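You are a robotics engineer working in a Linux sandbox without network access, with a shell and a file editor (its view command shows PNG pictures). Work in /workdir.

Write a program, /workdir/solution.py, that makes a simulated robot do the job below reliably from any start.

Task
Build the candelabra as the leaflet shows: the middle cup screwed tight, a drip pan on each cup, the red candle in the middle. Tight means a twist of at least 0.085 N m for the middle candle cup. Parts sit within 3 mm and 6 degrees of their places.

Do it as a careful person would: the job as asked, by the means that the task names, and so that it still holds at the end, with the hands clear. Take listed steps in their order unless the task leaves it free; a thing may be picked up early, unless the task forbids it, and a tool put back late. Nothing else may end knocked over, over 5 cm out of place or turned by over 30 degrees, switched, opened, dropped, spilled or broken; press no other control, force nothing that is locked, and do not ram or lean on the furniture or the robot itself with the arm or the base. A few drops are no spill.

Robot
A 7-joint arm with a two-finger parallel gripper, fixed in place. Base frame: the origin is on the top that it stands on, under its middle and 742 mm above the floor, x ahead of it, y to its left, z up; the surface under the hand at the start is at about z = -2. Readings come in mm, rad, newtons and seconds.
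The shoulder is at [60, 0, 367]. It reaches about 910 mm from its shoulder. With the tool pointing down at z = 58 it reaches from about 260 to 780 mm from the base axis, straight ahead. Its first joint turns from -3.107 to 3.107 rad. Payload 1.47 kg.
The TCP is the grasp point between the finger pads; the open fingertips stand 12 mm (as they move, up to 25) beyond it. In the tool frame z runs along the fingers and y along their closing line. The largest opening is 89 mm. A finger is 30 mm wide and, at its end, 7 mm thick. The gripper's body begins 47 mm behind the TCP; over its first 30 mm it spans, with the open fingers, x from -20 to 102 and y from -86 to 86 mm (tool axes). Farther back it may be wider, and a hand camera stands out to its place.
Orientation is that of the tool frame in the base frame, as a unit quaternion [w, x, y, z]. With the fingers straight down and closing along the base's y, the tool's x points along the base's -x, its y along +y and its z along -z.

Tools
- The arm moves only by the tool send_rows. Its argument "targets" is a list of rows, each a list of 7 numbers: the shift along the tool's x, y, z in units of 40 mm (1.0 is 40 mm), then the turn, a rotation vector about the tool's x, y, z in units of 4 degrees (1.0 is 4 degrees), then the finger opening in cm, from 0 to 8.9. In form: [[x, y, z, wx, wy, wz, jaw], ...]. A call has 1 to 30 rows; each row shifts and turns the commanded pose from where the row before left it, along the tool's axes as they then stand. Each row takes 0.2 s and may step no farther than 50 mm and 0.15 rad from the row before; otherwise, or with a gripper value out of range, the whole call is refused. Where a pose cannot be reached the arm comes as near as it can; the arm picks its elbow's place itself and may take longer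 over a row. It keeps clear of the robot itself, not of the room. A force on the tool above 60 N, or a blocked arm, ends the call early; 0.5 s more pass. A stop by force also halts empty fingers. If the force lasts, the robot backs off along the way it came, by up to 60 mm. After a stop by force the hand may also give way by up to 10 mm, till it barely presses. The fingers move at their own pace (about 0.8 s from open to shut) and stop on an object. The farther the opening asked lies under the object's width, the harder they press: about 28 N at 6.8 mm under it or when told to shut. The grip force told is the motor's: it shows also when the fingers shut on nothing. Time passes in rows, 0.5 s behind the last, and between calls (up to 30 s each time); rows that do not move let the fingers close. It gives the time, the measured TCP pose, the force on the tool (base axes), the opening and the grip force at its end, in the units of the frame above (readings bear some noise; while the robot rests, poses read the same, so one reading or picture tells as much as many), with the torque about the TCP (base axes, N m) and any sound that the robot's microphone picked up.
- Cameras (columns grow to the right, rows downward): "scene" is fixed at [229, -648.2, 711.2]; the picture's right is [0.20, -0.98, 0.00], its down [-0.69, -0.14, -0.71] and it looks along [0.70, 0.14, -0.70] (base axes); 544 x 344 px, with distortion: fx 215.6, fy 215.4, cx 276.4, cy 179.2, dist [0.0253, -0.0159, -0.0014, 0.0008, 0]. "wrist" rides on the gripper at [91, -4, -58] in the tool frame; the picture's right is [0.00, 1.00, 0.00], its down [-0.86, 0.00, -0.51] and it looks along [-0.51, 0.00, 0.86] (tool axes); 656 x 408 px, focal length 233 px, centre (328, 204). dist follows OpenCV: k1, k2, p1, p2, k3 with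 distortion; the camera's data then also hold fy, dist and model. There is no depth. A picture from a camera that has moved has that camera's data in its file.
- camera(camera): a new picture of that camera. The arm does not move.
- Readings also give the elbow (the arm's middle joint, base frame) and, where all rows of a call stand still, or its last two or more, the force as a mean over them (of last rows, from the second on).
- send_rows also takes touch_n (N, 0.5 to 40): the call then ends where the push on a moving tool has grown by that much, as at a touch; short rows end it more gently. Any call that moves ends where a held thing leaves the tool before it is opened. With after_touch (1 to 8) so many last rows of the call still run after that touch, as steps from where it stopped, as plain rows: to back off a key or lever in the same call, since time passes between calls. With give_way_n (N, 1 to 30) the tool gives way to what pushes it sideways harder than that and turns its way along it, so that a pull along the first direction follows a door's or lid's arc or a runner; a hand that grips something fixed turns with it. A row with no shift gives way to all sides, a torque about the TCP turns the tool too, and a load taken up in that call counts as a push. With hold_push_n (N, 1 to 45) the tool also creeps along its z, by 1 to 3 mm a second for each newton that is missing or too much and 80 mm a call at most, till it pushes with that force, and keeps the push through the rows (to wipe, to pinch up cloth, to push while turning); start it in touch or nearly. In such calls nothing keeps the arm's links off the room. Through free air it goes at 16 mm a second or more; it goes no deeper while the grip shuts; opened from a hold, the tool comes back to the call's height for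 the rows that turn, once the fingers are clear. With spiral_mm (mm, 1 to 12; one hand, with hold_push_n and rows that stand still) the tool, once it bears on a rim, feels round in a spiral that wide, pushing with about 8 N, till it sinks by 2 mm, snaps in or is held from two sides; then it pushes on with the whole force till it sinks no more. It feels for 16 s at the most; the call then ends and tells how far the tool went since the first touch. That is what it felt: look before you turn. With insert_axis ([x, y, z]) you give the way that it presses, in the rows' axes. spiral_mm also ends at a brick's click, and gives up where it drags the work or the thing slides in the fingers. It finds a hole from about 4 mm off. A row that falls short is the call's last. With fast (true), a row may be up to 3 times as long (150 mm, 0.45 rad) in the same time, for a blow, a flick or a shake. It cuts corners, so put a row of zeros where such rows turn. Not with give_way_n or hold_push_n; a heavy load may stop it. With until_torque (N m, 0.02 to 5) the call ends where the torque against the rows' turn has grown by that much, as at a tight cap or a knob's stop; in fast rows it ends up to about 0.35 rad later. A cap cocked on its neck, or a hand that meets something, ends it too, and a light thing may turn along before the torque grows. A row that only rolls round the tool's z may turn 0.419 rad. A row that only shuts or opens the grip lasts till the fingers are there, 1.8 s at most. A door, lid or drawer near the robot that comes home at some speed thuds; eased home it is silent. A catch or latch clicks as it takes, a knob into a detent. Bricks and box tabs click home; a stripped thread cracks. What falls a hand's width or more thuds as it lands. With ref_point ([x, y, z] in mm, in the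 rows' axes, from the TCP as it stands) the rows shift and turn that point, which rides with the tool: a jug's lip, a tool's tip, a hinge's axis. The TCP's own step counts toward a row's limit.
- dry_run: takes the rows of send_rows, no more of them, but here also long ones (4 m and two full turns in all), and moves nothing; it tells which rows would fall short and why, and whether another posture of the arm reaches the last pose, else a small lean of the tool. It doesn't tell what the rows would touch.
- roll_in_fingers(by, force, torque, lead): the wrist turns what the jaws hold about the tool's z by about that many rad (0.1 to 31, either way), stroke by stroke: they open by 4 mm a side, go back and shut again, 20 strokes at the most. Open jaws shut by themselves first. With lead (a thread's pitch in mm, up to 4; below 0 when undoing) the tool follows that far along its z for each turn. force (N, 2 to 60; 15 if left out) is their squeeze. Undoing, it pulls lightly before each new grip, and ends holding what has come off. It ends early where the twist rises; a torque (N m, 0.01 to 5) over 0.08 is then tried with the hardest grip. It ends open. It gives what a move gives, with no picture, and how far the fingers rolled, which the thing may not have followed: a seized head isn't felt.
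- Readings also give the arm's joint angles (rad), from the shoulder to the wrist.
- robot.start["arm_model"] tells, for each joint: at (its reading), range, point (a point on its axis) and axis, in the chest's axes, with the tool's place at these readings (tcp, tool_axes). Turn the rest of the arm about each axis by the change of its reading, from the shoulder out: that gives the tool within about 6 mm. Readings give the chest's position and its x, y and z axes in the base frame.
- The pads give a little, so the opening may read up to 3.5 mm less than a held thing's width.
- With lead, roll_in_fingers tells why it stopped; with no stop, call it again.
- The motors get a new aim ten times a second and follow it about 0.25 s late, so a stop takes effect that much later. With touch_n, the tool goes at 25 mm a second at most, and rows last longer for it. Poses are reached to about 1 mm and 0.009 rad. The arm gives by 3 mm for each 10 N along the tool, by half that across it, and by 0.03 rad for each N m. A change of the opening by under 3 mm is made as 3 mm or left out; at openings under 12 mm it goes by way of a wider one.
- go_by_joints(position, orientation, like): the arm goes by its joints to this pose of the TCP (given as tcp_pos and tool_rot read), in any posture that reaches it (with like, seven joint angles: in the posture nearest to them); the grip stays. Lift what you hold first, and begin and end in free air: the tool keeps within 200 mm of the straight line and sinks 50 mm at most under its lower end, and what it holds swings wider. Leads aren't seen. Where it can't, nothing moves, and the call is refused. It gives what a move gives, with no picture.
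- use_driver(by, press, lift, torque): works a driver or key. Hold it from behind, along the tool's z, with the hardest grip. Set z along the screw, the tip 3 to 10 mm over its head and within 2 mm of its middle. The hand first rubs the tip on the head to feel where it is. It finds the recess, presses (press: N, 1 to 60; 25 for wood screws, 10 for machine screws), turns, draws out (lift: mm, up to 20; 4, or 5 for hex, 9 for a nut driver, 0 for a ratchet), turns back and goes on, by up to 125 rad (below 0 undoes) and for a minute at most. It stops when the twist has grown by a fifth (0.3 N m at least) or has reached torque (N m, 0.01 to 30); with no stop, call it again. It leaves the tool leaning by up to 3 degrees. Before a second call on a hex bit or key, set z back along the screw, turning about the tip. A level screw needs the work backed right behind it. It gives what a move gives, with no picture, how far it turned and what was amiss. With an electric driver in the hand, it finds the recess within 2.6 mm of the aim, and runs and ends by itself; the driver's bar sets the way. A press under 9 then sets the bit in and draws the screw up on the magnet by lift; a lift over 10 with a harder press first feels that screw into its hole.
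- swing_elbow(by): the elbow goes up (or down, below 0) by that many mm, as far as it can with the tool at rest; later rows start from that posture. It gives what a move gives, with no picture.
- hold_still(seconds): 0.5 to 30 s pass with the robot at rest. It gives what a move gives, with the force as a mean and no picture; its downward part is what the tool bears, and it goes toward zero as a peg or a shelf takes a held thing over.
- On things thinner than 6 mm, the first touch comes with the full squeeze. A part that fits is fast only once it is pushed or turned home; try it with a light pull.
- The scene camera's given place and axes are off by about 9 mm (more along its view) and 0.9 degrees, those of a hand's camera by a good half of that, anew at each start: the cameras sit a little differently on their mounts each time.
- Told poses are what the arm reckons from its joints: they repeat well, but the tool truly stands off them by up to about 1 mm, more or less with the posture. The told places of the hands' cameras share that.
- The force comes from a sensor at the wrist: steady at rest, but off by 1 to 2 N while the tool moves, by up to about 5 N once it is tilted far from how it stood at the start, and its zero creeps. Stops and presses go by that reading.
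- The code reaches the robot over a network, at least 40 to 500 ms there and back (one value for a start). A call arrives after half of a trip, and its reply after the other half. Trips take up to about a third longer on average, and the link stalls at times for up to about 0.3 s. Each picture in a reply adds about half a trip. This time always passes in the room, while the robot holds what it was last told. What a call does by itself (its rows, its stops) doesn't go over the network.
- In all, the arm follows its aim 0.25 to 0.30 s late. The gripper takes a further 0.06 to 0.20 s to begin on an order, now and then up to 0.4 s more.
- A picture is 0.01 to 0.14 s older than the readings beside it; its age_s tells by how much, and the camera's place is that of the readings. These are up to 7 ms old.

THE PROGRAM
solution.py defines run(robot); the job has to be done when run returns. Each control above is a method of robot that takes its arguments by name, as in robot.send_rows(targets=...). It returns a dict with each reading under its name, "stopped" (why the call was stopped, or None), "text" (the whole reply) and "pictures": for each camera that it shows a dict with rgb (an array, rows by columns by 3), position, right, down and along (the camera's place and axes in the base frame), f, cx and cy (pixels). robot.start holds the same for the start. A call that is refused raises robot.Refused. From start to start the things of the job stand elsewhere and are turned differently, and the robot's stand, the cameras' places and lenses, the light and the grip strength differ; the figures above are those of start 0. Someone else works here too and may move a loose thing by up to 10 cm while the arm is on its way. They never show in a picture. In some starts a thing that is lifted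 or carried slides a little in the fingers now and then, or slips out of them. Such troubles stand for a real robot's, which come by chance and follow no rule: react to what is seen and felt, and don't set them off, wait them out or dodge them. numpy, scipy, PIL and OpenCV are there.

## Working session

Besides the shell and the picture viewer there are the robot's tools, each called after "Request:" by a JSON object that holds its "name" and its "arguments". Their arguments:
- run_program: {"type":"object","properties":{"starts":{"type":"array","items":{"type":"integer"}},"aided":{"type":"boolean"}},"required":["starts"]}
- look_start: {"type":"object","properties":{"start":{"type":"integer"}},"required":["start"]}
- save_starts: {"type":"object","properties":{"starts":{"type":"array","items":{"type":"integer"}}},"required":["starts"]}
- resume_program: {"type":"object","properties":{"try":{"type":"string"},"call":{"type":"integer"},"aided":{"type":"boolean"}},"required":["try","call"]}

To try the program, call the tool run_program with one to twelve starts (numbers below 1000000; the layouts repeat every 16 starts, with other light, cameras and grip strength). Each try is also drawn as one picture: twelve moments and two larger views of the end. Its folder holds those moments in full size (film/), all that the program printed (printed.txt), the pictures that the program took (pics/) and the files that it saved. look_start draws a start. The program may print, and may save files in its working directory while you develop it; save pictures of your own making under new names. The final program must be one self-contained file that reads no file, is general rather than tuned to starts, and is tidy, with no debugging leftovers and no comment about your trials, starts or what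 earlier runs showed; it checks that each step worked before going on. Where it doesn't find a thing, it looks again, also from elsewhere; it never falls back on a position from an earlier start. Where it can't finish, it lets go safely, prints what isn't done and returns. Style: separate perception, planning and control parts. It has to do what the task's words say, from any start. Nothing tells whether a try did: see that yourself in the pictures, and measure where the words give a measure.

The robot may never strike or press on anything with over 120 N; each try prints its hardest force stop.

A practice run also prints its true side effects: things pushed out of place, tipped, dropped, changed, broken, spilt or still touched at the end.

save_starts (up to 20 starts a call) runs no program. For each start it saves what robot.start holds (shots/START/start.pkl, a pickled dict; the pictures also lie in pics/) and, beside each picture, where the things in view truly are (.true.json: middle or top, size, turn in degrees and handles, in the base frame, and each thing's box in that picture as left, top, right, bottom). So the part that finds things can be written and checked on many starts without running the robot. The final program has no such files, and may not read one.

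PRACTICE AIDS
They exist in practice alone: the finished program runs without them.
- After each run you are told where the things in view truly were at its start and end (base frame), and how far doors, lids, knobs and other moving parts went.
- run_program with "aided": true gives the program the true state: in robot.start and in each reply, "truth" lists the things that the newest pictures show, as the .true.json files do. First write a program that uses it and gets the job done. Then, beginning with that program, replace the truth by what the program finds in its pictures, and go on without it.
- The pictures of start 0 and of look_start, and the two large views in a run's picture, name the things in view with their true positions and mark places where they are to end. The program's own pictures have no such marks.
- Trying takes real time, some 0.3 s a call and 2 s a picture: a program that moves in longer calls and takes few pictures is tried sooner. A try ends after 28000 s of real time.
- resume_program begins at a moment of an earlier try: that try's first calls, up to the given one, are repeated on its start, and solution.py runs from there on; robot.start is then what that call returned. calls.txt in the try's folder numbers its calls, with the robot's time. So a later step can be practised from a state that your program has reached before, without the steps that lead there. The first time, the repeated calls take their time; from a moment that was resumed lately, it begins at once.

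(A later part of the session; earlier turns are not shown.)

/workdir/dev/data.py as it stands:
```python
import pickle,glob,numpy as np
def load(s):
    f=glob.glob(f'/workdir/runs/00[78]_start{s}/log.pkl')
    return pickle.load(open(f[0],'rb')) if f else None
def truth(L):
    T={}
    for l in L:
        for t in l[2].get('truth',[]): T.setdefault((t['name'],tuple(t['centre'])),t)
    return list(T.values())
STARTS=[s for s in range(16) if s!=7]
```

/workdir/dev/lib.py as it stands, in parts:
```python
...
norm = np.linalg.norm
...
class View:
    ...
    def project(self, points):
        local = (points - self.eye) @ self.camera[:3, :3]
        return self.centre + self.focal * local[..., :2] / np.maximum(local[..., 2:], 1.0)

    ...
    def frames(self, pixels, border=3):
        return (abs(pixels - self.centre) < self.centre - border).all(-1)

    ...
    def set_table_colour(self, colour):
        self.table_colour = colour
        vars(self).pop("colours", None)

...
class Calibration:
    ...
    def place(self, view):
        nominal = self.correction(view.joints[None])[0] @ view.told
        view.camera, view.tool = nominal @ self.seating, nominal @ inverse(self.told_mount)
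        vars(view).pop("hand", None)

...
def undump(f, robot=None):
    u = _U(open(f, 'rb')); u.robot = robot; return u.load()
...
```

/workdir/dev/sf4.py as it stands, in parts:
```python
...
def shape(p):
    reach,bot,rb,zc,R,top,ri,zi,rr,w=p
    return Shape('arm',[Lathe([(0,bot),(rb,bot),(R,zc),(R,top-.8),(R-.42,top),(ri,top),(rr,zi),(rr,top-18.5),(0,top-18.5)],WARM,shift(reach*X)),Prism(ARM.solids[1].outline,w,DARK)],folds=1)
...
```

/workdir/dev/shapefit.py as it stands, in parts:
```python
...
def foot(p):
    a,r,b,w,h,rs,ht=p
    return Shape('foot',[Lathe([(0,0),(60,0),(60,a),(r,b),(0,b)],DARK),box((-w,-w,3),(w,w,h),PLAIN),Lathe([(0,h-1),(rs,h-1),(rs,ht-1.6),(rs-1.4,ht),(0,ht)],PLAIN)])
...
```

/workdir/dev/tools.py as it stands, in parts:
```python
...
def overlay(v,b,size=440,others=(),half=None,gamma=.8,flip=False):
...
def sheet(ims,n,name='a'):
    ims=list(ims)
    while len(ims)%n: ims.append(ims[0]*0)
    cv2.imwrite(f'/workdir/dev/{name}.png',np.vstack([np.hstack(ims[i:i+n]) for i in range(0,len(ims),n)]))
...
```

Request:
{"name": "run_program", "arguments": {"starts": [1,3,13,15,16,18,20,21,22,23,24,30], "aided": true}}

```text
start 1: the program ran to its end; ended at 1976 s after 1088 calls; force stops 0; side effects: none; picture: runs/025_start1/film.png
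truly, at the start (base frame, mm): candelabra foot middle [508.0, -61.0, 59.0], turned 134.0 degrees; wooden column middle [368.0, 47.0, 14.0], turned 4.0 degrees; brass hub middle [595.0, 63.0, 8.0], turned 71.0 degrees; candle arm middle [678.0, -77.0, 24.0], turned -131.0 degrees; candle arm middle [500.0, -286.0, 24.0], turned -23.0 degrees; candle arm middle [710.0, -350.0, 24.0], turned -117.0 degrees; candle arm middle [582.0, -372.0, 24.0], turned -63.0 degrees; flanged wooden collar middle [831.0, -250.0, 8.0], turned 12.0 degrees; drip pan middle [527.0, 163.0, 1.0], turned -27.0 degrees; green candle middle [243.0, 114.0, 50.0], turned -51.0 degrees; drip pan middle [450.0, 217.0, 1.0], turned 161.0 degrees; green candle middle [269.0, 80.0, 50.0], turned 13.0 degrees; drip pan middle [395.0, 280.0, 1.0], turned 136.0 degrees; green candle middle [192.0, 183.0, 50.0], turned 76.0 degrees; drip pan middle [424.0, 79.0, 1.0], turned 67.0 degrees; green candle middle [294.0, 45.0, 50.0], turned -149.0 degrees
truly, at the end (base frame, mm): candelabra foot middle [503.0, -63.0, 59.0], turned 158.0 degrees; wooden column middle [503.0, -63.0, 29.0], turned -11.0 degrees; brass hub middle [503.0, -63.0, 62.0], turned 68.0 degrees; candle arm middle [556.0, -85.0, 77.0], turned -22.0 degrees; candle arm middle [525.0, -11.0, 77.0], turned 68.0 degrees; candle arm middle [483.0, -116.0, 79.0], turned -112.0 degrees; candle arm middle [452.0, -41.0, 79.0], turned 158.0 degrees; flanged wooden collar middle [504.0, -63.0, 97.0], turned 54.0 degrees; drip pan middle [585.0, -96.0, 106.0], turned -98.0 degrees; green candle middle [473.0, -144.0, 141.0], turned -61.0 degrees; drip pan middle [539.0, 20.0, 107.0], turned 166.0 degrees; green candle middle [424.0, -29.0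, 141.0], turned -46.0 degrees; drip pan middle [472.0, -144.0, 110.0], turned 74.0 degrees; green candle middle [539.0, 20.0, 137.0], turned 26.0 degrees; drip pan middle [503.0, -63.0, 148.0], turned 3.0 degrees; green candle middle [587.0, -96.0, 137.0], turned 68.0 degrees
The candelabra is built, and each part was seen to sit in its place.

start 3: the program ran to its end; ended at 2325 s after 1138 calls; force stops 0; side effects: none; picture: runs/025_start3/film.png
truly, at the start (base frame, mm): candelabra foot middle [509.0, 61.0, 63.0], turned 60.0 degrees; wooden column middle [505.0, 248.0, 15.0], turned -97.0 degrees; brass hub middle [713.0, 90.0, 8.0], turned 77.0 degrees; candle arm middle [725.0, -167.0, 29.0], turned 94.0 degrees; candle arm middle [573.0, -90.0, 25.0], turned 178.0 degrees; candle arm middle [829.0, 45.0, 25.0], turned -62.0 degrees; candle arm middle [582.0, -175.0, 25.0], turned 133.0 degrees; flanged wooden collar middle [393.0, 414.0, 9.0], turned -15.0 degrees; drip pan middle [360.0, 0.0, 1.0], turned -121.0 degrees; green candle middle [244.0, 143.0, 54.0], turned 58.0 degrees; drip pan middle [421.0, 265.0, 1.0], turned 137.0 degrees; green candle middle [282.0, 118.0, 54.0], turned -125.0 degrees; drip pan middle [342.0, 351.0, 1.0], turned 80.0 degrees; green candle middle [166.0, 194.0, 54.0], turned 29.0 degrees; drip pan middle [361.0, 186.0, 1.0], turned -96.0 degrees; green candle middle [321.0, 93.0, 54.0], turned 80.0 degrees
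truly, at the end (base frame, mm): candelabra foot middle [508.0, 65.0, 63.0], turned 82.0 degrees; wooden column middle [508.0, 65.0, 31.0], turned 132.0 degrees; brass hub middle [508.0, 65.0, 67.0], turned 172.0 degrees; candle arm middle [517.0, 124.0, 85.0], turned 82.0 degrees; candle arm middle [500.0, 4.0, 82.0], turned -98.0 degrees; candle arm middle [568.0, 56.0, 82.0], turned -8.0 degrees; candle arm middle [448.0, 72.0, 85.0], turned 172.0 degrees; flanged wooden collar middle [508.0, 65.0, 104.0], turned -29.0 degrees; drip pan middle [508.0, 65.0, 159.0], turned -114.0 degrees; green candle middle [416.0, 76.0, 151.0], turned 41.0 degrees; drip pan middle [416.0, 77.0, 118.0], turned 94.0 degrees; green candle middle [603.0, 49.0, 147.0], turned 65.0 degrees; drip pan middle [496.0, -30.0, 114.0], turned 21.0 degrees; green candle middle [497.0, -31.0, 147.0], turned -39.0 degrees; drip pan middle [523.0, 157.0, 118.0], turned -121.0 degrees; green candle middle [523.0, 156.0, 151.0], turned -52.0 degrees
Trying again: the arm was stopped on its way.
The candelabra is built, and each part was seen to sit in its place.

start 13: the program ran to its end; ended at 2081 s after 1123 calls; force stops 0; side effects: none; picture: runs/025_start13/film.png
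truly, at the start (base frame, mm): candelabra foot middle [376.0, 361.0, 60.0], turned -178.0 degrees; wooden column middle [435.0, 487.0, 13.0], turned 125.0 degrees; brass hub middle [375.0, 530.0, 6.0], turned 133.0 degrees; candle arm middle [723.0, 285.0, 2.0], turned 160.0 degrees; candle arm middle [681.0, 212.0, 23.0], turned 31.0 degrees; candle arm middle [813.0, 379.0, 20.0], turned -126.0 degrees; candle arm middle [548.0, 316.0, 23.0], turned 72.0 degrees; flanged wooden collar middle [539.0, 411.0, 7.0], turned -167.0 degrees; drip pan middle [491.0, 505.0, -1.0], turned 66.0 degrees; green candle middle [193.0, 261.0, 51.0], turned 5.0 degrees; drip pan middle [286.0, 475.0, -1.0], turned -155.0 degrees; green candle middle [107.0, 291.0, 51.0], turned 75.0 degrees; drip pan middle [44.0, 501.0, -1.0], turned 66.0 degrees; green candle middle [64.0, 307.0, 51.0], turned 115.0 degrees; drip pan middle [246.0, 369.0, -1.0], turned 36.0 degrees; green candle middle [236.0, 246.0, 51.0], turned -20.0 degrees
truly, at the end (base frame, mm): candelabra foot middle [374.0, 364.0, 60.0], turned -137.0 degrees; brass hub middle [374.0, 364.0, 64.0], turned 133.0 degrees; candle arm middle [415.0, 321.0, 82.0], turned -47.0 degrees; candle arm middle [333.0, 409.0, 80.0], turned 133.0 degrees; candle arm middle [330.0, 324.0, 82.0], turned -137.0 degrees; candle arm middle [418.0, 406.0, 80.0], turned 43.0 degrees; flanged wooden collar middle [373.0, 365.0, 101.0], turned -120.0 degrees; drip pan middle [442.0, 429.0, 111.0], turned 44.0 degrees; green candle middle [438.0, 299.0, 148.0], turned -135.0 degrees; drip pan middle [374.0, 365.0, 155.0], turned -177.0 degrees; green candle middle [305.0, 303.0, 148.0], turned -7.0 degrees; drip pan middle [311.0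, 435.0, 111.0], turned 47.0 degrees; green candle middle [311.0, 436.0, 144.0], turned 84.0 degrees; drip pan middle [438.0, 298.0, 114.0], turned 0.0 degrees; green candle middle [442.0, 430.0, 144.0], turned -136.0 degrees; drip pan middle [306.0, 303.0, 114.0], turned 144.0 degrees
The candelabra is built, and each part was seen to sit in its place.

start 15: the program ran to its end; ended at 2203 s after 1192 calls; force stops 0; side effects: none; picture: runs/025_start15/film.png
truly, at the start (base frame, mm): candelabra foot middle [542.0, 10.0, 61.0], turned 121.0 degrees; wooden column middle [657.0, 110.0, 13.0], turned 164.0 degrees; brass hub middle [541.0, -131.0, 6.0], turned -103.0 degrees; candle arm middle [624.0, -92.0, 19.0], turned 138.0 degrees; candle arm middle [756.0, -250.0, 23.0], turned -80.0 degrees; candle arm middle [664.0, -246.0, 23.0], turned 112.0 degrees; candle arm middle [712.0, 11.0, 23.0], turned -84.0 degrees; flanged wooden collar middle [565.0, 128.0, 6.0], turned -23.0 degrees; drip pan middle [491.0, 149.0, -1.0], turned -137.0 degrees; green candle middle [276.0, 76.0, 51.0], turned -61.0 degrees; drip pan middle [425.0, 264.0, -1.0], turned 172.0 degrees; green candle middle [310.0, 45.0, 51.0], turned 33.0 degrees; drip pan middle [313.0, 278.0, -1.0], turned 65.0 degrees; green candle middle [208.0, 138.0, 51.0], turned 146.0 degrees; drip pan middle [372.0, 125.0, -1.0], turned -169.0 degrees; green candle middle [345.0, 14.0, 51.0], turned -58.0 degrees
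truly, at the end (base frame, mm): candelabra foot middle [544.0, 11.0, 61.0], turned 171.0 degrees; wooden column middle [544.0, 11.0, 28.0], turned -31.0 degrees; brass hub middle [544.0, 11.0, 64.0], turned -9.0 degrees; candle arm middle [535.0, -49.0, 82.0], turned -99.0 degrees; candle arm middle [484.0, 20.0, 83.0], turned 171.0 degrees; candle arm middle [554.0, 71.0, 80.0], turned 81.0 degrees; candle arm middle [604.0, 2.0, 80.0], turned -9.0 degrees; flanged wooden collar middle [544.0, 11.0, 102.0], turned -15.0 degrees; drip pan middle [544.0, 10.0, 156.0], turned 166.0 degrees; green candle middle [453.0, 26.0, 149.0], turned -119.0 degrees; drip pan middle [452.0, 26.0, 115.0], turned 142.0 degrees; green candle middle [532.0, -81.0, 149.0], turned 44.0 degrees; drip pan middle [560.0, 104.0, 111.0], turned 37.0 degrees; green candle middle [561.0, 105.0, 145.0], turned 95.0 degrees; drip pan middle [532.0, -81.0, 115.0], turned 144.0 degrees; green candle middle [639.0, -2.0, 145.0], turned -168.0 degrees
Trying again: the hub was moved.
The candelabra is built, and each part was seen to sit in its place.

start 16: the program ran to its end; ended at 2592 s after 1397 calls; force stops 0; side effects: none; picture: runs/025_start16/film.png
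truly, at the start (base frame, mm): candelabra foot middle [608.0, -259.0, 72.0], turned 98.0 degrees; wooden column middle [750.0, -273.0, 21.0], turned -53.0 degrees; brass hub middle [492.0, -137.0, 14.0], turned 52.0 degrees; candle arm middle [414.0, -546.0, 32.0], turned -28.0 degrees; candle arm middle [428.0, -266.0, 32.0], turned 136.0 degrees; candle arm middle [613.0, -507.0, 32.0], turned -119.0 degrees; candle arm middle [317.0, -335.0, 9.0], turned -36.0 degrees; flanged wooden collar middle [532.0, -56.0, 14.0], turned 117.0 degrees; drip pan middle [646.0, -373.0, 6.0], turned -23.0 degrees; green candle middle [692.0, 51.0, 63.0], turned 101.0 degrees; drip pan middle [827.0, -171.0, 6.0], turned 19.0 degrees; green candle middle [720.0, 92.0, 63.0], turned 177.0 degrees; drip pan middle [883.0, -49.0, 6.0], turned 131.0 degrees; green candle middle [748.0, 133.0, 63.0], turned -75.0 degrees; drip pan middle [710.0, -140.0, 6.0], turned 162.0 degrees; green candle middle [636.0, -31.0, 63.0], turned -93.0 degrees
truly, at the end (base frame, mm): candelabra foot middle [609.0, -258.0, 72.0], turned 98.0 degrees; wooden column middle [609.0, -258.0, 38.0], turned 52.0 degrees; brass hub middle [609.0, -258.0, 76.0], turned 98.0 degrees; candle arm middle [600.0, -194.0, 96.0], turned 98.0 degrees; candle arm middle [674.0, -250.0, 93.0], turned 8.0 degrees; candle arm middle [618.0, -323.0, 93.0], turned -82.0 degrees; candle arm middle [544.0, -268.0, 96.0], turned -172.0 degrees; flanged wooden collar middle [609.0, -259.0, 117.0], turned 100.0 degrees; drip pan middle [565.0, 71.0, 6.0], turned 18.0 degrees; green candle middle [692.0, 51.0, 63.0], turned 101.0 degrees; drip pan middle [827.0, -171.0, 6.0], turned 19.0 degrees; green candle middle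 [720.0, 92.0, 63.0], turned 177.0 degrees; drip pan middle [883.0, -49.0, 6.0], turned 131.0 degrees; green candle middle [748.0, 133.0, 63.0], turned -75.0 degrees; drip pan middle [710.0, -140.0, 6.0], turned 162.0 degrees; green candle middle [636.0, -31.0, 63.0], turned -93.0 degrees
Trying again: row 1 steps farther than a row can; nothing moved.
Trying again: a part is not where it was.
Stopped: too many tries have failed. Not done: middle cup, drip pan on the first arm, drip pan on the second arm, drip pan on the third arm, drip pan on the fourth arm, drip pan on the middle cup, green candle on the first arm, green candle on the second arm, green candle on the third arm, green candle on the fourth arm, red candle on the middle cup.

start 18: the program ran to its end; ended at 5913 s after 4455 calls; force stops 0; side effects: none; picture: runs/025_start18/film.png
truly, at the start (base frame, mm): candelabra foot middle [325.0, -273.0, 61.0], turned 176.0 degrees; wooden column middle [506.0, -549.0, 17.0], turned 15.0 degrees; brass hub middle [520.0, -369.0, 10.0], turned -179.0 degrees; candle arm middle [161.0, -649.0, 6.0], turned 75.0 degrees; candle arm middle [318.0, -675.0, 26.0], turned -151.0 degrees; candle arm middle [482.0, -642.0, 26.0], turned 131.0 degrees; candle arm middle [245.0, -407.0, 26.0], turned 57.0 degrees; flanged wooden collar middle [458.0, -260.0, 11.0], turned 175.0 degrees; drip pan middle [523.0, -163.0, 4.0], turned -21.0 degrees; green candle middle [252.0, -96.0, 53.0], turned 178.0 degrees; drip pan middle [466.0, -46.0, 4.0], turned 121.0 degrees; green candle middle [251.0, 33.0, 53.0], turned -34.0 degrees; drip pan middle [483.0, 96.0, 4.0], turned -137.0 degrees; green candle middle [250.0, 76.0, 53.0], turned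 45.0 degrees; drip pan middle [446.0, -182.0, 4.0], turned -102.0 degrees; green candle middle [252.0, -53.0, 53.0], turned -157.0 degrees
truly, at the end (base frame, mm): candelabra foot middle [325.0, -273.0, 61.0], turned 176.0 degrees; wooden column middle [506.0, -549.0, 17.0], turned 15.0 degrees; brass hub middle [520.0, -369.0, 10.0], turned -179.0 degrees; candle arm middle [161.0, -649.0, 6.0], turned 75.0 degrees; candle arm middle [318.0, -675.0, 26.0], turned -151.0 degrees; candle arm middle [482.0, -642.0, 26.0], turned 131.0 degrees; candle arm middle [245.0, -407.0, 26.0], turned 57.0 degrees; flanged wooden collar middle [458.0, -260.0, 11.0], turned 175.0 degrees; drip pan middle [523.0, -163.0, 4.0], turned -21.0 degrees; green candle middle [252.0, -96.0, 53.0], turned 178.0 degrees; drip pan middle [466.0, -46.0, 4.0], turned 121.0 degrees; green candle middle [251.0, 33.0, 53.0], turned -34.0 degrees; drip pan middle [483.0, 96.0, 4.0], turned -137.0 degrees; green candle middle [250.0, 76.0, 53.0], turned 45.0 degrees; drip pan middle [446.0, -182.0, 4.0], turned -102.0 degrees; green candle middle [252.0, -53.0, 53.0], turned -157.0 degrees
Trying again: the candelabra does not stay in place.
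Stopped: too many tries have failed. Not done: column, hub, first arm, second arm, third arm, fourth arm, collar, middle cup, drip pan on the first arm, drip pan on the second arm, drip pan on the third arm, drip pan on the fourth arm, drip pan on the middle cup, green candle on the first arm, green candle on the second arm, green candle on the third arm, green candle on the fourth arm, red candle on the middle cup.

start 20: the program ran to its end; ended at 2459 s after 1114 calls; force stops 0; side effects: none; picture: runs/025_start20/film.png
truly, at the start (base frame, mm): candelabra foot middle [577.0, -192.0, 64.0], turned 118.0 degrees; wooden column middle [630.0, 32.0, 17.0], turned 107.0 degrees; brass hub middle [527.0, -367.0, 11.0], turned 35.0 degrees; candle arm middle [863.0, -295.0, 24.0], turned 80.0 degrees; candle arm middle [687.0, -119.0, 27.0], turned -75.0 degrees; candle arm middle [616.0, -421.0, 27.0], turned 1.0 degrees; candle arm middle [743.0, -462.0, 27.0], turned -110.0 degrees; flanged wooden collar middle [395.0, -133.0, 11.0], turned 2.0 degrees; drip pan middle [513.0, 37.0, 4.0], turned -127.0 degrees; green candle middle [369.0, 28.0, 55.0], turned -43.0 degrees; drip pan middle [463.0, 108.0, 4.0], turned -135.0 degrees; green candle middle [399.0, -7.0, 55.0], turned -34.0 degrees; drip pan middle [378.0, 208.0, 4.0], turned 124.0 degrees; green candle middle [311.0, 96.0, 55.0], turned 47.0 degrees; drip pan middle [496.0, -304.0, 4.0], turned 152.0 degrees; green candle middle [428.0, -41.0, 55.0], turned 96.0 degrees
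truly, at the end (base frame, mm): candelabra foot middle [578.0, -188.0, 64.0], turned 146.0 degrees; wooden column middle [578.0, -188.0, 32.0], turned -20.0 degrees; brass hub middle [578.0, -188.0, 68.0], turned 56.0 degrees; candle arm middle [612.0, -139.0, 83.0], turned 56.0 degrees; candle arm middle [628.0, -221.0, 83.0], turned -34.0 degrees; candle arm middle [545.0, -237.0, 86.0], turned -124.0 degrees; candle arm middle [530.0, -154.0, 86.0], turned 146.0 degrees; flanged wooden collar middle [578.0, -188.0, 105.0], turned 33.0 degrees; drip pan middle [578.0, -188.0, 158.0], turned 164.0 degrees; green candle middle [657.0, -240.0, 146.0], turned 176.0 degrees; drip pan middle [504.0, -135.0, 118.0], turned -170.0 degrees; green candle middle [505.0, -135.0, 150.0], turned -37.0 degrees; drip pan middle [529.0, -264.0, 117.0], turned 116.0 degrees; green candle middle [634.0, -112.0, 146.0], turned -51.0 degrees; drip pan middle [656.0, -240.0, 114.0], turned 46.0 degrees; green candle middle [528.0, -264.0, 150.0], turned 83.0 degrees
The candelabra is built, and each part was seen to sit in its place.

start 21: the program ran to its end; ended at 2533 s after 1257 calls; force stops 0; side effects: none; picture: runs/025_start21/film.png
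truly, at the start (base frame, mm): candelabra foot middle [393.0, 397.0, 56.0], turned 99.0 degrees; wooden column middle [756.0, 245.0, 12.0], turned 81.0 degrees; brass hub middle [268.0, 536.0, 5.0], turned -83.0 degrees; candle arm middle [762.0, 463.0, 21.0], turned 121.0 degrees; candle arm middle [678.0, 203.0, 21.0], turned -17.0 degrees; candle arm middle [544.0, 510.0, 21.0], turned 38.0 degrees; candle arm middle [648.0, 305.0, 29.0], turned -108.0 degrees; flanged wooden collar middle [395.0, 260.0, 6.0], turned 175.0 degrees; drip pan middle [436.0, 489.0, -1.0], turned 108.0 degrees; green candle middle [135.0, 261.0, 48.0], turned 161.0 degrees; drip pan middle [238.0, 333.0, -1.0], turned -166.0 degrees; green candle middle [92.0, 262.0, 48.0], turned -57.0 degrees; drip pan middle [63.0, 432.0, -1.0], turned -57.0 degrees; green candle middle [49.0, 263.0, 48.0], turned -102.0 degrees; drip pan middle [480.0, 224.0, -1.0], turned 131.0 degrees; green candle middle [177.0, 260.0, 48.0], turned -4.0 degrees
truly, at the end (base frame, mm): candelabra foot middle [393.0, 397.0, 56.0], turned 125.0 degrees; wooden column middle [393.0, 397.0, 26.0], turned 9.0 degrees; brass hub middle [393.0, 397.0, 59.0], turned -55.0 degrees; candle arm middle [361.0, 443.0, 76.0], turned 125.0 degrees; candle arm middle [348.0, 364.0, 76.0], turned -145.0 degrees; candle arm middle [439.0, 429.0, 74.0], turned 35.0 degrees; candle arm middle [426.0, 351.0, 74.0], turned -55.0 degrees; flanged wooden collar middle [393.0, 397.0, 94.0], turned -143.0 degrees; drip pan middle [444.0, 326.0, 103.0], turned 91.0 degrees; green candle middle [324.0, 346.0, 138.0], turned -179.0 degrees; drip pan middle [393.0, 397.0, 145.0], turned -162.0 degrees; green candle middle [467.0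, 447.0, 134.0], turned -78.0 degrees; drip pan middle [466.0, 446.0, 103.0], turned -111.0 degrees; green candle middle [446.0, 325.0, 134.0], turned -175.0 degrees; drip pan middle [344.0, 468.0, 107.0], turned 168.0 degrees; green candle middle [345.0, 469.0, 138.0], turned -127.0 degrees
The candelabra is built, and each part was seen to sit in its place.

start 22: the program ran to its end; ended at 2070 s after 1109 calls; force stops 0; side effects: none; picture: runs/025_start22/film.png
truly, at the start (base frame, mm): candelabra foot middle [457.0, 360.0, 66.0], turned 69.0 degrees; wooden column middle [573.0, 207.0, 20.0], turned 180.0 degrees; brass hub middle [491.0, 519.0, 14.0], turned -1.0 degrees; candle arm middle [727.0, 519.0, 30.0], turned -176.0 degrees; candle arm middle [730.0, 412.0, 39.0], turned 169.0 degrees; candle arm middle [600.0, 375.0, 30.0], turned -97.0 degrees; candle arm middle [711.0, 230.0, 30.0], turned -1.0 degrees; flanged wooden collar middle [266.0, 353.0, 14.0], turned 71.0 degrees; drip pan middle [336.0, 469.0, 7.0], turned -176.0 degrees; green candle middle [192.0, 260.0, 58.0], turned 1.0 degrees; drip pan middle [247.0, 473.0, 7.0], turned -156.0 degrees; green candle middle [148.0, 260.0, 58.0], turned -159.0 degrees; drip pan middle [58.0, 445.0, 7.0], turned -152.0 degrees; green candle middle [236.0, 259.0, 58.0], turned 174.0 degrees; drip pan middle [387.0, 194.0, 7.0], turned -18.0 degrees; green candle middle [281.0, 258.0, 58.0], turned -29.0 degrees
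truly, at the end (base frame, mm): candelabra foot middle [459.0, 365.0, 66.0], turned 111.0 degrees; wooden column middle [459.0, 364.0, 35.0], turned 103.0 degrees; brass hub middle [459.0, 365.0, 70.0], turned 21.0 degrees; candle arm middle [439.0, 419.0, 87.0], turned 111.0 degrees; candle arm middle [405.0, 343.0, 87.0], turned -159.0 degrees; candle arm middle [514.0, 386.0, 85.0], turned 21.0 degrees; candle arm middle [481.0, 310.0, 85.0], turned -69.0 degrees; flanged wooden collar middle [459.0, 365.0, 106.0], turned 81.0 degrees; drip pan middle [460.0, 364.0, 158.0], turned 176.0 degrees; green candle middle [546.0, 397.0, 147.0], turned -164.0 degrees; drip pan middle [545.0, 397.0, 115.0], turned -174.0 degrees; green candle middle [495.0, 279.0, 147.0], turned 155.0 degrees; drip pan middle [494.0, 281.0, 115.0], turned 125.0 degrees; green candle middle [377.0, 331.0, 151.0], turned -130.0 degrees; drip pan middle [427.0, 449.0, 119.0], turned 47.0 degrees; green candle middle [429.0, 448.0, 151.0], turned -12.0 degrees
The candelabra is built, and each part was seen to sit in its place.

start 23: the program ran to its end; ended at 2224 s after 1122 calls; force stops 0; side effects: none; picture: runs/025_start23/film.png
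truly, at the start (base frame, mm): candelabra foot middle [389.0, 87.0, 61.0], turned -34.0 degrees; wooden column middle [568.0, -151.0, 14.0], turned 153.0 degrees; brass hub middle [545.0, -8.0, 7.0], turned -34.0 degrees; candle arm middle [347.0, -15.0, 24.0], turned 138.0 degrees; candle arm middle [366.0, -378.0, 24.0], turned -113.0 degrees; candle arm middle [191.0, -158.0, 24.0], turned -23.0 degrees; candle arm middle [291.0, -117.0, 33.0], turned -129.0 degrees; flanged wooden collar middle [589.0, -94.0, 7.0], turned -115.0 degrees; drip pan middle [684.0, 2.0, 0.0], turned 3.0 degrees; green candle middle [567.0, 246.0, 52.0], turned 150.0 degrees; drip pan middle [793.0, 183.0, 0.0], turned 13.0 degrees; green candle middle [608.0, 266.0, 52.0], turned -54.0 degrees; drip pan middle [762.0, 292.0, 0.0], turned -125.0 degrees; green candle middle [649.0, 286.0, 52.0], turned -45.0 degrees; drip pan middle [625.0, 144.0, 0.0], turned -162.0 degrees; green candle middle [485.0, 205.0, 52.0], turned -106.0 degrees
truly, at the end (base frame, mm): candelabra foot middle [388.0, 87.0, 61.0], turned 1.0 degrees; wooden column middle [388.0, 87.0, 29.0], turned -141.0 degrees; brass hub middle [388.0, 87.0, 65.0], turned 1.0 degrees; candle arm middle [328.0, 86.0, 80.0], turned -179.0 degrees; candle arm middle [387.0, 147.0, 83.0], turned 91.0 degrees; candle arm middle [389.0, 27.0, 81.0], turned -89.0 degrees; candle arm middle [448.0, 88.0, 83.0], turned 1.0 degrees; flanged wooden collar middle [389.0, 87.0, 102.0], turned -60.0 degrees; drip pan middle [386.0, 180.0, 115.0], turned 4.0 degrees; green candle middle [385.0, 180.0, 148.0], turned 156.0 degrees; drip pan middle [389.0, -7.0, 112.0], turned -105.0 degrees; green candle middle [389.0, -8.0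, 145.0], turned -80.0 degrees; drip pan middle [294.0, 84.0, 112.0], turned 124.0 degrees; green candle middle [293.0, 84.0, 145.0], turned -114.0 degrees; drip pan middle [389.0, 87.0, 156.0], turned -160.0 degrees; green candle middle [481.0, 87.0, 149.0], turned -115.0 degrees
Trying again: the drip pan left the fingers.
The candelabra is built, and each part was seen to sit in its place.

start 24: the program ran to its end; ended at 3642 s after 1626 calls; force stops 0; side effects: none; picture: runs/025_start24/film.png
truly, at the start (base frame, mm): candelabra foot middle [539.0, -79.0, 68.0], turned 133.0 degrees; wooden column middle [576.0, -224.0, 18.0], turned 126.0 degrees; brass hub middle [450.0, -231.0, 11.0], turned 125.0 degrees; candle arm middle [810.0, -62.0, 29.0], turned 147.0 degrees; candle arm middle [793.0, -317.0, 29.0], turned 29.0 degrees; candle arm middle [665.0, -161.0, 29.0], turned -133.0 degrees; candle arm middle [586.0, -334.0, 29.0], turned -53.0 degrees; flanged wooden collar middle [573.0, 66.0, 12.0], turned -146.0 degrees; drip pan middle [452.0, 5.0, 4.0], turned -46.0 degrees; green candle middle [328.0, -32.0, 59.0], turned -80.0 degrees; drip pan middle [494.0, 65.0, 4.0], turned 96.0 degrees; green candle middle [285.0, -11.0, 59.0], turned 88.0 degrees; drip pan middle [327.0, 212.0, 4.0], turned -7.0 degrees; green candle middle [372.0, -53.0, 59.0], turned -48.0 degrees; drip pan middle [647.0, -16.0, 4.0], turned 3.0 degrees; green candle middle [415.0, -74.0, 59.0], turned -144.0 degrees
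truly, at the end (base frame, mm): candelabra foot middle [539.0, -79.0, 68.0], turned -176.0 degrees; wooden column middle [539.0, -79.0, 35.0], turned 64.0 degrees; brass hub middle [539.0, -79.0, 72.0], turned 94.0 degrees; candle arm middle [476.0, -83.0, 92.0], turned -176.0 degrees; candle arm middle [535.0, -15.0, 89.0], turned 94.0 degrees; candle arm middle [603.0, -74.0, 89.0], turned 4.0 degrees; candle arm middle [545.0, -142.0, 91.0], turned -86.0 degrees; flanged wooden collar middle [539.0, -79.0, 112.0], turned -86.0 degrees; drip pan middle [433.0, -220.0, 4.0], turned 12.0 degrees; green candle middle [442.0, -85.0, 161.0], turned -85.0 degrees; drip pan middle [540.0, -79.0, 169.0], turned 3.0 degrees; green candle middle [534.0, 22.0, 157.0], turned 96.0 degrees; drip pan middle [639.0, -70.0, 122.0], turned -40.0 degrees; green candle middle [639.0, -70.0, 157.0], turned -58.0 degrees; drip pan middle [549.0, -177.0, 126.0], turned -20.0 degrees; green candle middle [549.0, -176.0, 161.0], turned -143.0 degrees
Trying again: the green candle has turned in the fingers.
Trying again: the drip pan on the third arm does not sit in its place.
Trying again: a part is not where it was.
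Trying again: there is no free way for the arm.
Stopped: too many tries have failed. Not done: drip pan on the third arm.

start 30: the program ran to its end; ended at 2311 s after 1185 calls; force stops 0; side effects: none; picture: runs/025_start30/film.png
truly, at the start (base frame, mm): candelabra foot middle [523.0, -1.0, 73.0], turned -137.0 degrees; wooden column middle [727.0, 102.0, 22.0], turned -41.0 degrees; brass hub middle [643.0, 139.0, 15.0], turned 160.0 degrees; candle arm middle [830.0, -103.0, 33.0], turned 73.0 degrees; candle arm middle [624.0, -262.0, 29.0], turned -44.0 degrees; candle arm middle [470.0, 229.0, 33.0], turned 146.0 degrees; candle arm middle [568.0, -87.0, 10.0], turned 15.0 degrees; flanged wooden collar middle [420.0, -56.0, 15.0], turned -127.0 degrees; drip pan middle [383.0, 154.0, 7.0], turned -46.0 degrees; green candle middle [273.0, 124.0, 64.0], turned 173.0 degrees; drip pan middle [394.0, 303.0, 7.0], turned 137.0 degrees; green candle middle [234.0, 156.0, 64.0], turned 8.0 degrees; drip pan middle [259.0, 379.0, 7.0], turned 108.0 degrees; green candle middle [196.0, 187.0, 64.0], turned 25.0 degrees; drip pan middle [235.0, 50.0, 7.0], turned 65.0 degrees; green candle middle [350.0, 62.0, 64.0], turned 53.0 degrees
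truly, at the end (base frame, mm): candelabra foot middle [521.0, 0.0, 73.0], turned -133.0 degrees; wooden column middle [521.0, 0.0, 39.0], turned -167.0 degrees; brass hub middle [521.0, 0.0, 78.0], turned 47.0 degrees; candle arm middle [477.0, -47.0, 97.0], turned -133.0 degrees; candle arm middle [569.0, -44.0, 97.0], turned -43.0 degrees; candle arm middle [566.0, 49.0, 94.0], turned 47.0 degrees; candle arm middle [474.0, 45.0, 94.0], turned 137.0 degrees; flanged wooden collar middle [521.0, 1.0, 118.0], turned -113.0 degrees; drip pan middle [521.0, 0.0, 176.0], turned -71.0 degrees; green candle middle [596.0, -66.0, 168.0], turned 174.0 degrees; drip pan middle [448.0, 71.0, 128.0], turned 97.0 degrees; green candle middle [447.0, 72.0, 164.0], turned -47.0 degrees; drip pan middle [589.0, 76.0, 128.0], turned 98.0 degrees; green candle middle [590.0, 78.0, 164.0], turned -13.0 degrees; drip pan middle [453.0, -73.0, 132.0], turned 117.0 degrees; green candle middle [452.0, -71.0, 168.0], turned 72.0 degrees
Trying again: the hub left the fingers.
Trying again: the drip pan left the fingers.
The candelabra is built, and each part was seen to sit in its place.
```

```bash
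cd /workdir; cp -r src dev/src_025; python3 dev/sum.py 025 | cut -c1-520 | awk 'NR<=45'
```

```text
025_start1 1088 real=1741 : colu hub arm@218(23.9 23.5' 22.9' 23.7 23.4' 21.5' -0.7) arm > arm > arm@422(23.0 22.8' -1.0') > coll > tighten@586 T [588 middle cup 1 None] cup pan*5 cand*5 [1087 drip pan on the second arm 4 share=0.68 misfit=0.93 off=[ 2.] 
025_start13 1123 real=1783 : colu hub > > arm*2 > arm > arm coll@521(24.9 24.1" -0.4") > tighten@613 T cup pan*5 cand*4 cand@1099(18.8 14.9" 0.3") 
025_start15 1191 real=1943 : colu 
  !134 the hub was moved ; review@147 hub > arm@289(26.9 27.4 28.4 28.4 28.5 26.7 12.5' 0.1") > arm@376(27.5 27.6 25.9 23.6' -0.5') arm > arm@503(25.2 16.7' -0.3") coll > > tighten@672 T cup pan*5 cand*5 
025_start16 1396 real=1989 : review@85 search@85 colu hub > > arm > arm@367(27.1 23.0' -0.5") >8.4 
  !420 a part is not where it was ; review@433 > arm@529(29.2 29.1 30.9 31.3 31.0 29.2 0.3') > arm coll > > > > > > > > > > > > > > > > > > > > > > > 
025_start18 4455 real=3293 :  
025_start20 1114 real=2060 : colu hub > arm > arm@315(24.8 24.8' -0.8') > arm@400(24.5 25.0' 24.3' 24.6 -0.5') > arm coll > tighten@608 T cup pan*5 cand*5 
025_start21 1257 real=2193 : review@81 search@81 colu@122(97.7 97.2" 0.5") hub > > > arm@324(25.0 23.4 -0.5') > > arm > arm@521(24.1 22.8' 10.6' -0.4") > arm@611(22.8 22.8' 22.3' 23.4 23.0' -1.0') coll > tighten@749 T cup pan*5 cand*5 
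025_start22 1109 real=1840 : colu hub > arm > arm arm@376(26.6 25.5 0.5') > arm coll > tighten@589 T [591 middle cup 1 None] cup pan*5 cand*5 
025_start23 1122 real=1977 : colu hub > arm@234(26.0 25.9' 25.7' 26.5 22.2 -0.2') arm@314(28.4 28.7 28.7 28.5 28.5 28.4 28.0 26.0 1.2') arm@375(26.5 26.9 27.3 25.4 25.1' 7.9' -1.0") > arm coll > tighten@585 T cup pan 
  !679 the drip pan left the fingers ; review@696 pan [741 drip pan on the second arm 2 share=0.83 misfit=0.83 off=[ 0.] pan*3 cand@925(12.9 10.5" 9.3" 8.2" 3.8" 5.6" 4.9" 4.7" 4.5" 3.9" 2.9" 3.2") cand*4 
025_start24 1623 real=2843 : colu hub > > arm@279(27.0 24.4' -0.5') > arm > arm >2.4 arm coll > tighten@655 T cup pan*5 cand 
  !990 the green candle has turned in the fingers ; cand*4 [1162 drip pan on the third arm 4 None] [1172 drip pan on the third arm 2 None] [1177 drip pan on the third arm 3 None] [1182 drip pan on the third arm 4 None] 
  !1182 the drip pan on the third arm does not sit in its place ; review@1202 > 
  !1245 a part is not where it was ; review@1265 
  !1293 there is no free way for the arm ; > 
  !1308 a part is not where it was ; review@1328 
  !1356 there is no free way for the arm ; > 
  !1371 a part is not where it was ; review@1391 
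  !1423 there is no free way for the arm ; > 
  !1438 a part is not where it was ; review@1458 
  !1485 there is no free way for the arm ; > 
  !1500 a part is not where it was ; review@1520 
  !1548 there is no free way for the arm ; > 
  !1563 a part is not where it was ; review@1583 
  !1612 there is no free way for the arm ; > 
025_start3 1135 real=2003 : colu hub > > arm@268(26.0 25.5' -0.6') 
  !302 the arm was stopped on its way ; review@325 > arm*2 arm@499(28.4 26.9 27.2' 28.8 28.5 28.5 28.1 27.4 26.3' 0.4') coll > tighten@627 T [629 middle cup 1 None] cup pan*5 cand*5 
025_start30 1185 real=1984 : colu 
  !137 the hub left the fingers ; review@156 hub > > > arm*2 > arm*2 coll tighten@616 T cup pan 
  !726 the drip pan left the fingers ; review@746 pan*2 [844 drip pan on the first arm 2 share=0.83 misfit=0.81 off=[-0.3] pan [892 drip pan on the third arm 2 share=0.73 misfit=0.83 off=[ 0.1] pan cand*4 cand@1160(17.1 16.8" -0.1") 
```

```bash
cd /workdir; grep -n -m1 -B7 -A2 REFUSED runs/025_start16/log.txt | cut -c1-220; grep -m12 -E "follow_work|find_work" runs/025_start18/log.txt | cut -c1-200; grep -m1 -B4 "SETBACK" runs/025_start3/log.txt | cut -c1-300
```

```text
601-[402]     go_b dq=0.05 dp=0.2 t=747 p=[ 329.7 -358.6  254.9] F=[-0.8  0.3 -0.4] w=9.2 Tz=0.04   
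602-[403]     go_b dq=0.08 dp=0.2 t=753 p=[ 281.9 -339.4  254.3] F=[ 0.1  0.2 -1.4] w=9.2 Tz=0.0   
603-[404]     send n=30 sum=[-68.06  17.18 141.6 ] {'touch_n': 4.0} t=760 p=[ 283.6 -340.2   96.5] F=[ 0.1  0.4 -1.5] w=9.2 Tz=0.0   
604-[405]     send n=1 sum=[-1.92 -0.46  4.92] {'touch_n': 4.0} t=761 p=[ 282.1 -339.3   91.6] F=[ 0.2  0.4 -1.3] w=9.2 Tz=0.0   
605-[406]     hold  t=762 p=[ 282.2 -339.1   91.3] F=[ 0.2  0.6 -1.3] w=9.2 Tz=-0.01   
606-[407] hold 0.50 seen=271 moved [-9.75 -0.05 16.  ] deg [  0.05 -15.94  -0.  ] <arm [ 308.77 -348.27   59.65] s=1.117 tilt=77.3 yaw=-175.7 | candle arm err=[ 0.77 -1.27 -1.35] tilt=91 yaw=-170.0>
607-[407] view 85
608:[407] REFUSED send_rows row 1 steps farther than a row can; nothing moved
609-[407] === advance [first arm] real=757 cpu=110
610-[408]     go_b dq=0.03 dp=0.8 t=767 p=[ 282.5 -339.3  218.4] F=[ 0.2  0.  -0.9] w=9.2 Tz=0.0   
[41] follow_work [[v12]] -> True <foot [ 323.85 -272.9    79.88] s=0.955 tilt=0.0 yaw=-0.0 | candelabra foot err=[-1.15  0.1  18.88] tilt=0 yaw=176.0> 
[44] follow_work [[v13]] -> True <foot [ 324.9  -272.01   79.88] s=0.955 tilt=0.0 yaw=-0.0 | candelabra foot err=[-0.1   0.99 18.88] tilt=0 yaw=176.0> 
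[47] follow_work [[v14]] -> True <foot [ 322.96 -271.85   79.88] s=0.955 tilt=0.0 yaw=-0.0 | candelabra foot err=[-2.04  1.15 18.88] tilt=0 yaw=176.0> 
[50] follow_work [[v15]] -> True <foot [ 319.83 -276.57   79.88] s=0.955 tilt=0.0 yaw=-0.0 | candelabra foot err=[-5.17 -3.57 18.88] tilt=0 yaw=176.0> 
[53] follow_work [[v16]] -> False <foot [ 319.83 -276.57   79.88] s=0.955 tilt=0.0 yaw=-0.0 | candelabra foot err=[-5.17 -3.57 18.88] tilt=0 yaw=176.0> 
[62] find_work [[v17 v18 v19]] -> True  
[62] find_work  -> None  
[65] follow_work [[v20]] -> True <foot [ 324.25 -271.33   79.88] s=0.955 tilt=0.0 yaw=-2.9 | candelabra foot err=[-0.75  1.67 18.88] tilt=0 yaw=176.0> 
[68] follow_work [[v21]] -> True <foot [ 324.4  -272.85   79.88] s=0.955 tilt=0.0 yaw=-2.9 | candelabra foot err=[-0.6   0.15 18.88] tilt=0 yaw=176.0> 
[71] follow_work [[v22]] -> True <foot [ 322.79 -272.69   79.88] s=0.955 tilt=0.0 yaw=-2.9 | candelabra foot err=[-2.21  0.31 18.88] tilt=0 yaw=176.0> 
[74] follow_work [[v23]] -> True <foot [ 320.16 -276.72   79.88] s=0.955 tilt=0.0 yaw=-2.9 | candelabra foot err=[-4.84 -3.72 18.88] tilt=0 yaw=176.0> 
[77] follow_work [[v24]] -> False <foot [ 320.16 -276.72   79.88] s=0.955 tilt=0.0 yaw=-2.9 | candelabra foot err=[-4.84 -3.72 18.88] tilt=0 yaw=176.0> 
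[300]     go_b dq=0.06 dp=3.0 t=617 p=[806.8  84.1 239.3] F=[-1.1  1.6 -1.3] w=8.0 Tz=0.03   
[301]     go_b dq=0.01 dp=3.3 t=619 p=[660.1 284.2 235.5] F=[-0.2  0.4 -1.1] w=8.0 Tz=-0.03   
[301] REFUSED go_by_joints it found no way there; nothing moved
[302]     send n=30 sum=[-64.6  -38.14 -33.23]  t=627 p=[585.7 317.9 244.4] F=[-0.4  0.1 -0.9] w=8.0 Tz=-0.03   
[302] put_down SETBACK the arm was stopped on its way
```

```bash
cd /workdir; cat src/32_calibration.py; sed -n '/^def dark_discs/,/^def find_rack/p' src/34_search.py
```

```text
def told_tool(reading):
    w, x, y, z = reading["tool_rot"]
    return frame(Rotation.from_quat([x, y, z, w]).as_matrix(), reading["tcp_pos"])


def matched_features(views, tolerance=np.inf):
    """Features that look alike in two views, of those whose sight lines meet to within so many pixels.

    Returns both views' numbers and both rays in camera axes.
    """
    groups = []
    for (i, a), (j, b) in itertools.combinations(enumerate(views), 2):
        (rays_a, looks_a), (rays_b, looks_b) = a.features, b.features
        if min(len(rays_a), len(rays_b)) < 3:
            continue
        planes = unit(np.cross(b.eye - a.eye, rays_a @ a.camera[:3, :3].T)) @ b.camera[:3, :3]
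        apart = abs(planes.astype(np.float32) @ rays_b.T.astype(np.float32)) > tolerance / a.focal
        unlike = 1 - looks_a @ looks_b.T + apart
        best, second = np.partition(unlike, 1, axis=1)[:, :2].T
        keep = best < np.minimum(0.45 * second, 0.16)
        groups.append((np.full(keep.sum(), i), np.full(keep.sum(), j), rays_a[keep], rays_b[unlike[keep].argmin(1)]))
    return joined(groups)


class Calibration:
    """How the wrist camera truly sits on the hand, and how far the joints' zeros are off."""

    SPREADS = np.r_[[6.0] * 3, [0.01] * 3, [0.002] * 5]

    def __init__(self, kinematics):
        self.kinematics = kinematics
        self.errors = np.zeros(11)
        self.told_mounts = []

    def correction(self, joints):
        """What takes told poses to true ones, for a stack of postures."""
        true = self.kinematics.forward(joints + np.r_[0, self.errors[6:], 0])
        return true @ inverse(self.kinematics.forward(joints))

    @property
    def seating(self):
        return shift(self.errors[:3]) @ turn(self.errors[3:6])

    @property
    def told_mount(self):
        mean = np.mean(self.told_mounts, 0)
        return axes_frame(*mean[:3, 1:].T)

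    @property
    def mount(self):
        return self.told_mount @ self.seating

    def place(self, view):
        nominal = self.correction(view.joints[None])[0] @ view.told
        view.camera, view.tool = nominal @ self.seating, nominal @ inverse(self.told_mount)
        vars(view).pop("hand", None)

    def sight_lines(self, views, matches):
        cameras = self.correction(np.array([v.joints for v in views])) @ [v.told for v in views] @ self.seating
        a, b, rays_a, rays_b = matches
        return (cameras[a, :3, 3], np.einsum("nij,nj->ni", cameras[a, :3, :3], rays_a),
                cameras[b, :3, 3], np.einsum("nij,nj->ni", cameras[b, :3, :3], rays_b))

    def misses(self, views, matches):
        """By how many pixels the two sight lines of each feature miss each other."""
        eye_a, a, eye_b, b = self.sight_lines(views, matches)
        plane_a, plane_b = np.cross(eye_a - eye_b, a), np.cross(eye_a - eye_b, b)
        return views[0].focal * dot(plane_a, b) / np.sqrt(dot(plane_a, plane_a) + dot(plane_b, plane_b) + 1)

    def tcp_by_fingers(self, views, reaches):
        """Where the outlines of the open fingers put the TCP, in the camera's frame."""
        fixed = [copy.copy(view) for view in views if view.opening > WIDE_OPEN - 0.5]
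        for view in fixed:
            view.camera, view.hand = self.mount, []
        fingers = fit(fingers_at(np.eye(4), WIDE_OPEN), fixed, leeway(10, 0), reaches=reaches)
        return apply(inverse(self.mount), fingers.position)

    def solve(self, views):
        def residuals(scaled, matches, tcp):
            self.errors = scaled * self.SPREADS
            misses = self.misses(views, matches)
            tempered = np.sign(misses) * np.sqrt(np.log1p((misses / 0.5) ** 2))
            return np.r_[tempered, scaled, apply(self.mount, tcp) / 0.03]

        features = matched_features(views)
        for tolerance, reaches in ((10, (24, 16, 10, 6, 3, 1.5)), (2.5, (6, 3, 1.5, 1.5))):
            near = abs(self.misses(views, features)) < tolerance
            evidence = [column[near] for column in features], self.tcp_by_fingers(views, reaches)
            self.errors = self.SPREADS * optimize.least_squares(residuals, self.errors / self.SPREADS, args=evidence).x
        for view in views:
            self.place(view)

    def feature_points(self, views):
        """The features that the views share, as points in space."""
        eye_a, a, eye_b, b = self.sight_lines(views, matched_features(views, 1.2))
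        cosine = dot(a, b)
        depth = dot(eye_b - eye_a, a - cosine[:, None] * b) / (1 - cosine ** 2 + 1e-9)
        return (eye_a + depth[:, None] * a)[(cosine < np.cos(0.15)) & (depth > 60)]
def dark_discs(views, centre, half, height, screens):
    """Places on the table that are dark over about the foot's width, and not beyond."""
    volume = Volume(views, centre, half, [height + FOOT_RIM], 5, screens)
    radius = 5 * norm(grid(*[np.arange(-17, 18)] * 2), axis=1).reshape(35, 35)
    inner, ring = radius < 55, (radius > 70) & (radius < 85)
    response = cv2.filter2D(volume.mean[:, :, 0, DARK], -1, inner / inner.sum() - ring / ring.sum())
    return volume.peaks(response[..., None], 0.3, 50)[:4] - FOOT_RIM * Z


def find_foot(views, screens):
    """The foot, and with it the table's height and the kit's scale."""
    for spot in dark_discs(views, (400, 0), 750, 0, screens):
        near = best_views(views, spot + 60 * Z, 6, screens)
        foot = fit(Body(FOOT, shift(spot)), near, leeway(15, 0, 0.1), screens, (10, 6, 4, 2, 1.5))
        if len(near) > 1 and abs(foot.position[2]) < 25 and 0.8 < foot.scale < 1.3:
            if Agreement(foot, near, screens).share > 0.55:
                return foot
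    return None


def refine_foot(foot, views, others):
    """The foot with the turn of its square stem, from close views."""
    foot = fit(foot, views, leeway(3, 0, 0.02), others)
    stem = Shape("stem", FOOT.solids[1:])
    tries = [fit(Body(stem, foot.pose @ turn(rad(yaw) * Z), foot.scale), views, leeway((0.3, 0.3, 0), (0, 0, 20)),
                 others, (3, 2, 1.5, 1.5)) for yaw in range(0, 90, 15)]
    stem = max(tries, key=lambda body: Agreement(body, views, others, 0.5).share)
    return fit(foot.at(stem.pose), views, leeway(1, (0, 0, 2), 0.01), others, (1.5, 1.5))


def table_colour_round(foot, views):
    ring = foot.point(90 * heading(np.linspace(0, 2 * np.pi, 60)))
    return np.median(np.vstack([sample(view.image, view.project(ring))[sample(view.clear, view.project(ring)) > 0]
                                for view in views]), 0)


def find_rack(views, foot, screens):
```

```bash
cd /workdir/dev; cat > t27.py <<'E'
from tools import *
def survey_views(run,n=12):
    b=undump(sorted(glob.glob(f'/workdir/runs/{run}/v/state*.pkl'),key=lambda p:int(p.split('state')[1][:-4]))[0])
    V=[undump(f'/workdir/runs/{run}/v/{i}.pkl') for i in range(n)];T=sum((v[3] for v in V),[]);V=[v[0] for v in V]
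    for v in V: b.arm.calibration.place(v);v.set_table_colour(b.observer.table_colour)
    return b,V,T
import glob
if __name__=='__main__':
    b,V,T=survey_views(sys.argv[1]);S=b.scene;print(b.arm.calibration.errors)
    print([ (p.shape.name,np.round(p.middle-min(T,key=lambda t:norm(p.middle-t['centre']))['centre'],1)) for p in S.loose][:6])
    sheet([overlay(v,S.foot,300) for v in V if v.frames(v.project(S.foot.position))],3)
E
timeout 200 python3 t27.py 025_start18
```

```text
[-2.45 -0.88  7.42 -0.   -0.01 -0.   -0.   -0.    0.    0.    0.  ]
[('green candle', array([-1.4, -1.1, 18.1])), ('green candle', array([-1.3,  1.3, 18.5])), ('green candle', array([-1.8,  0.7, 18.6])), ('green candle', array([-2.1, -0.5, 18.8])), ('red candle', array([ -1.5, -42.9,  18.2])), ('column', array([-4.9,  6.9, 20. ]))]
```

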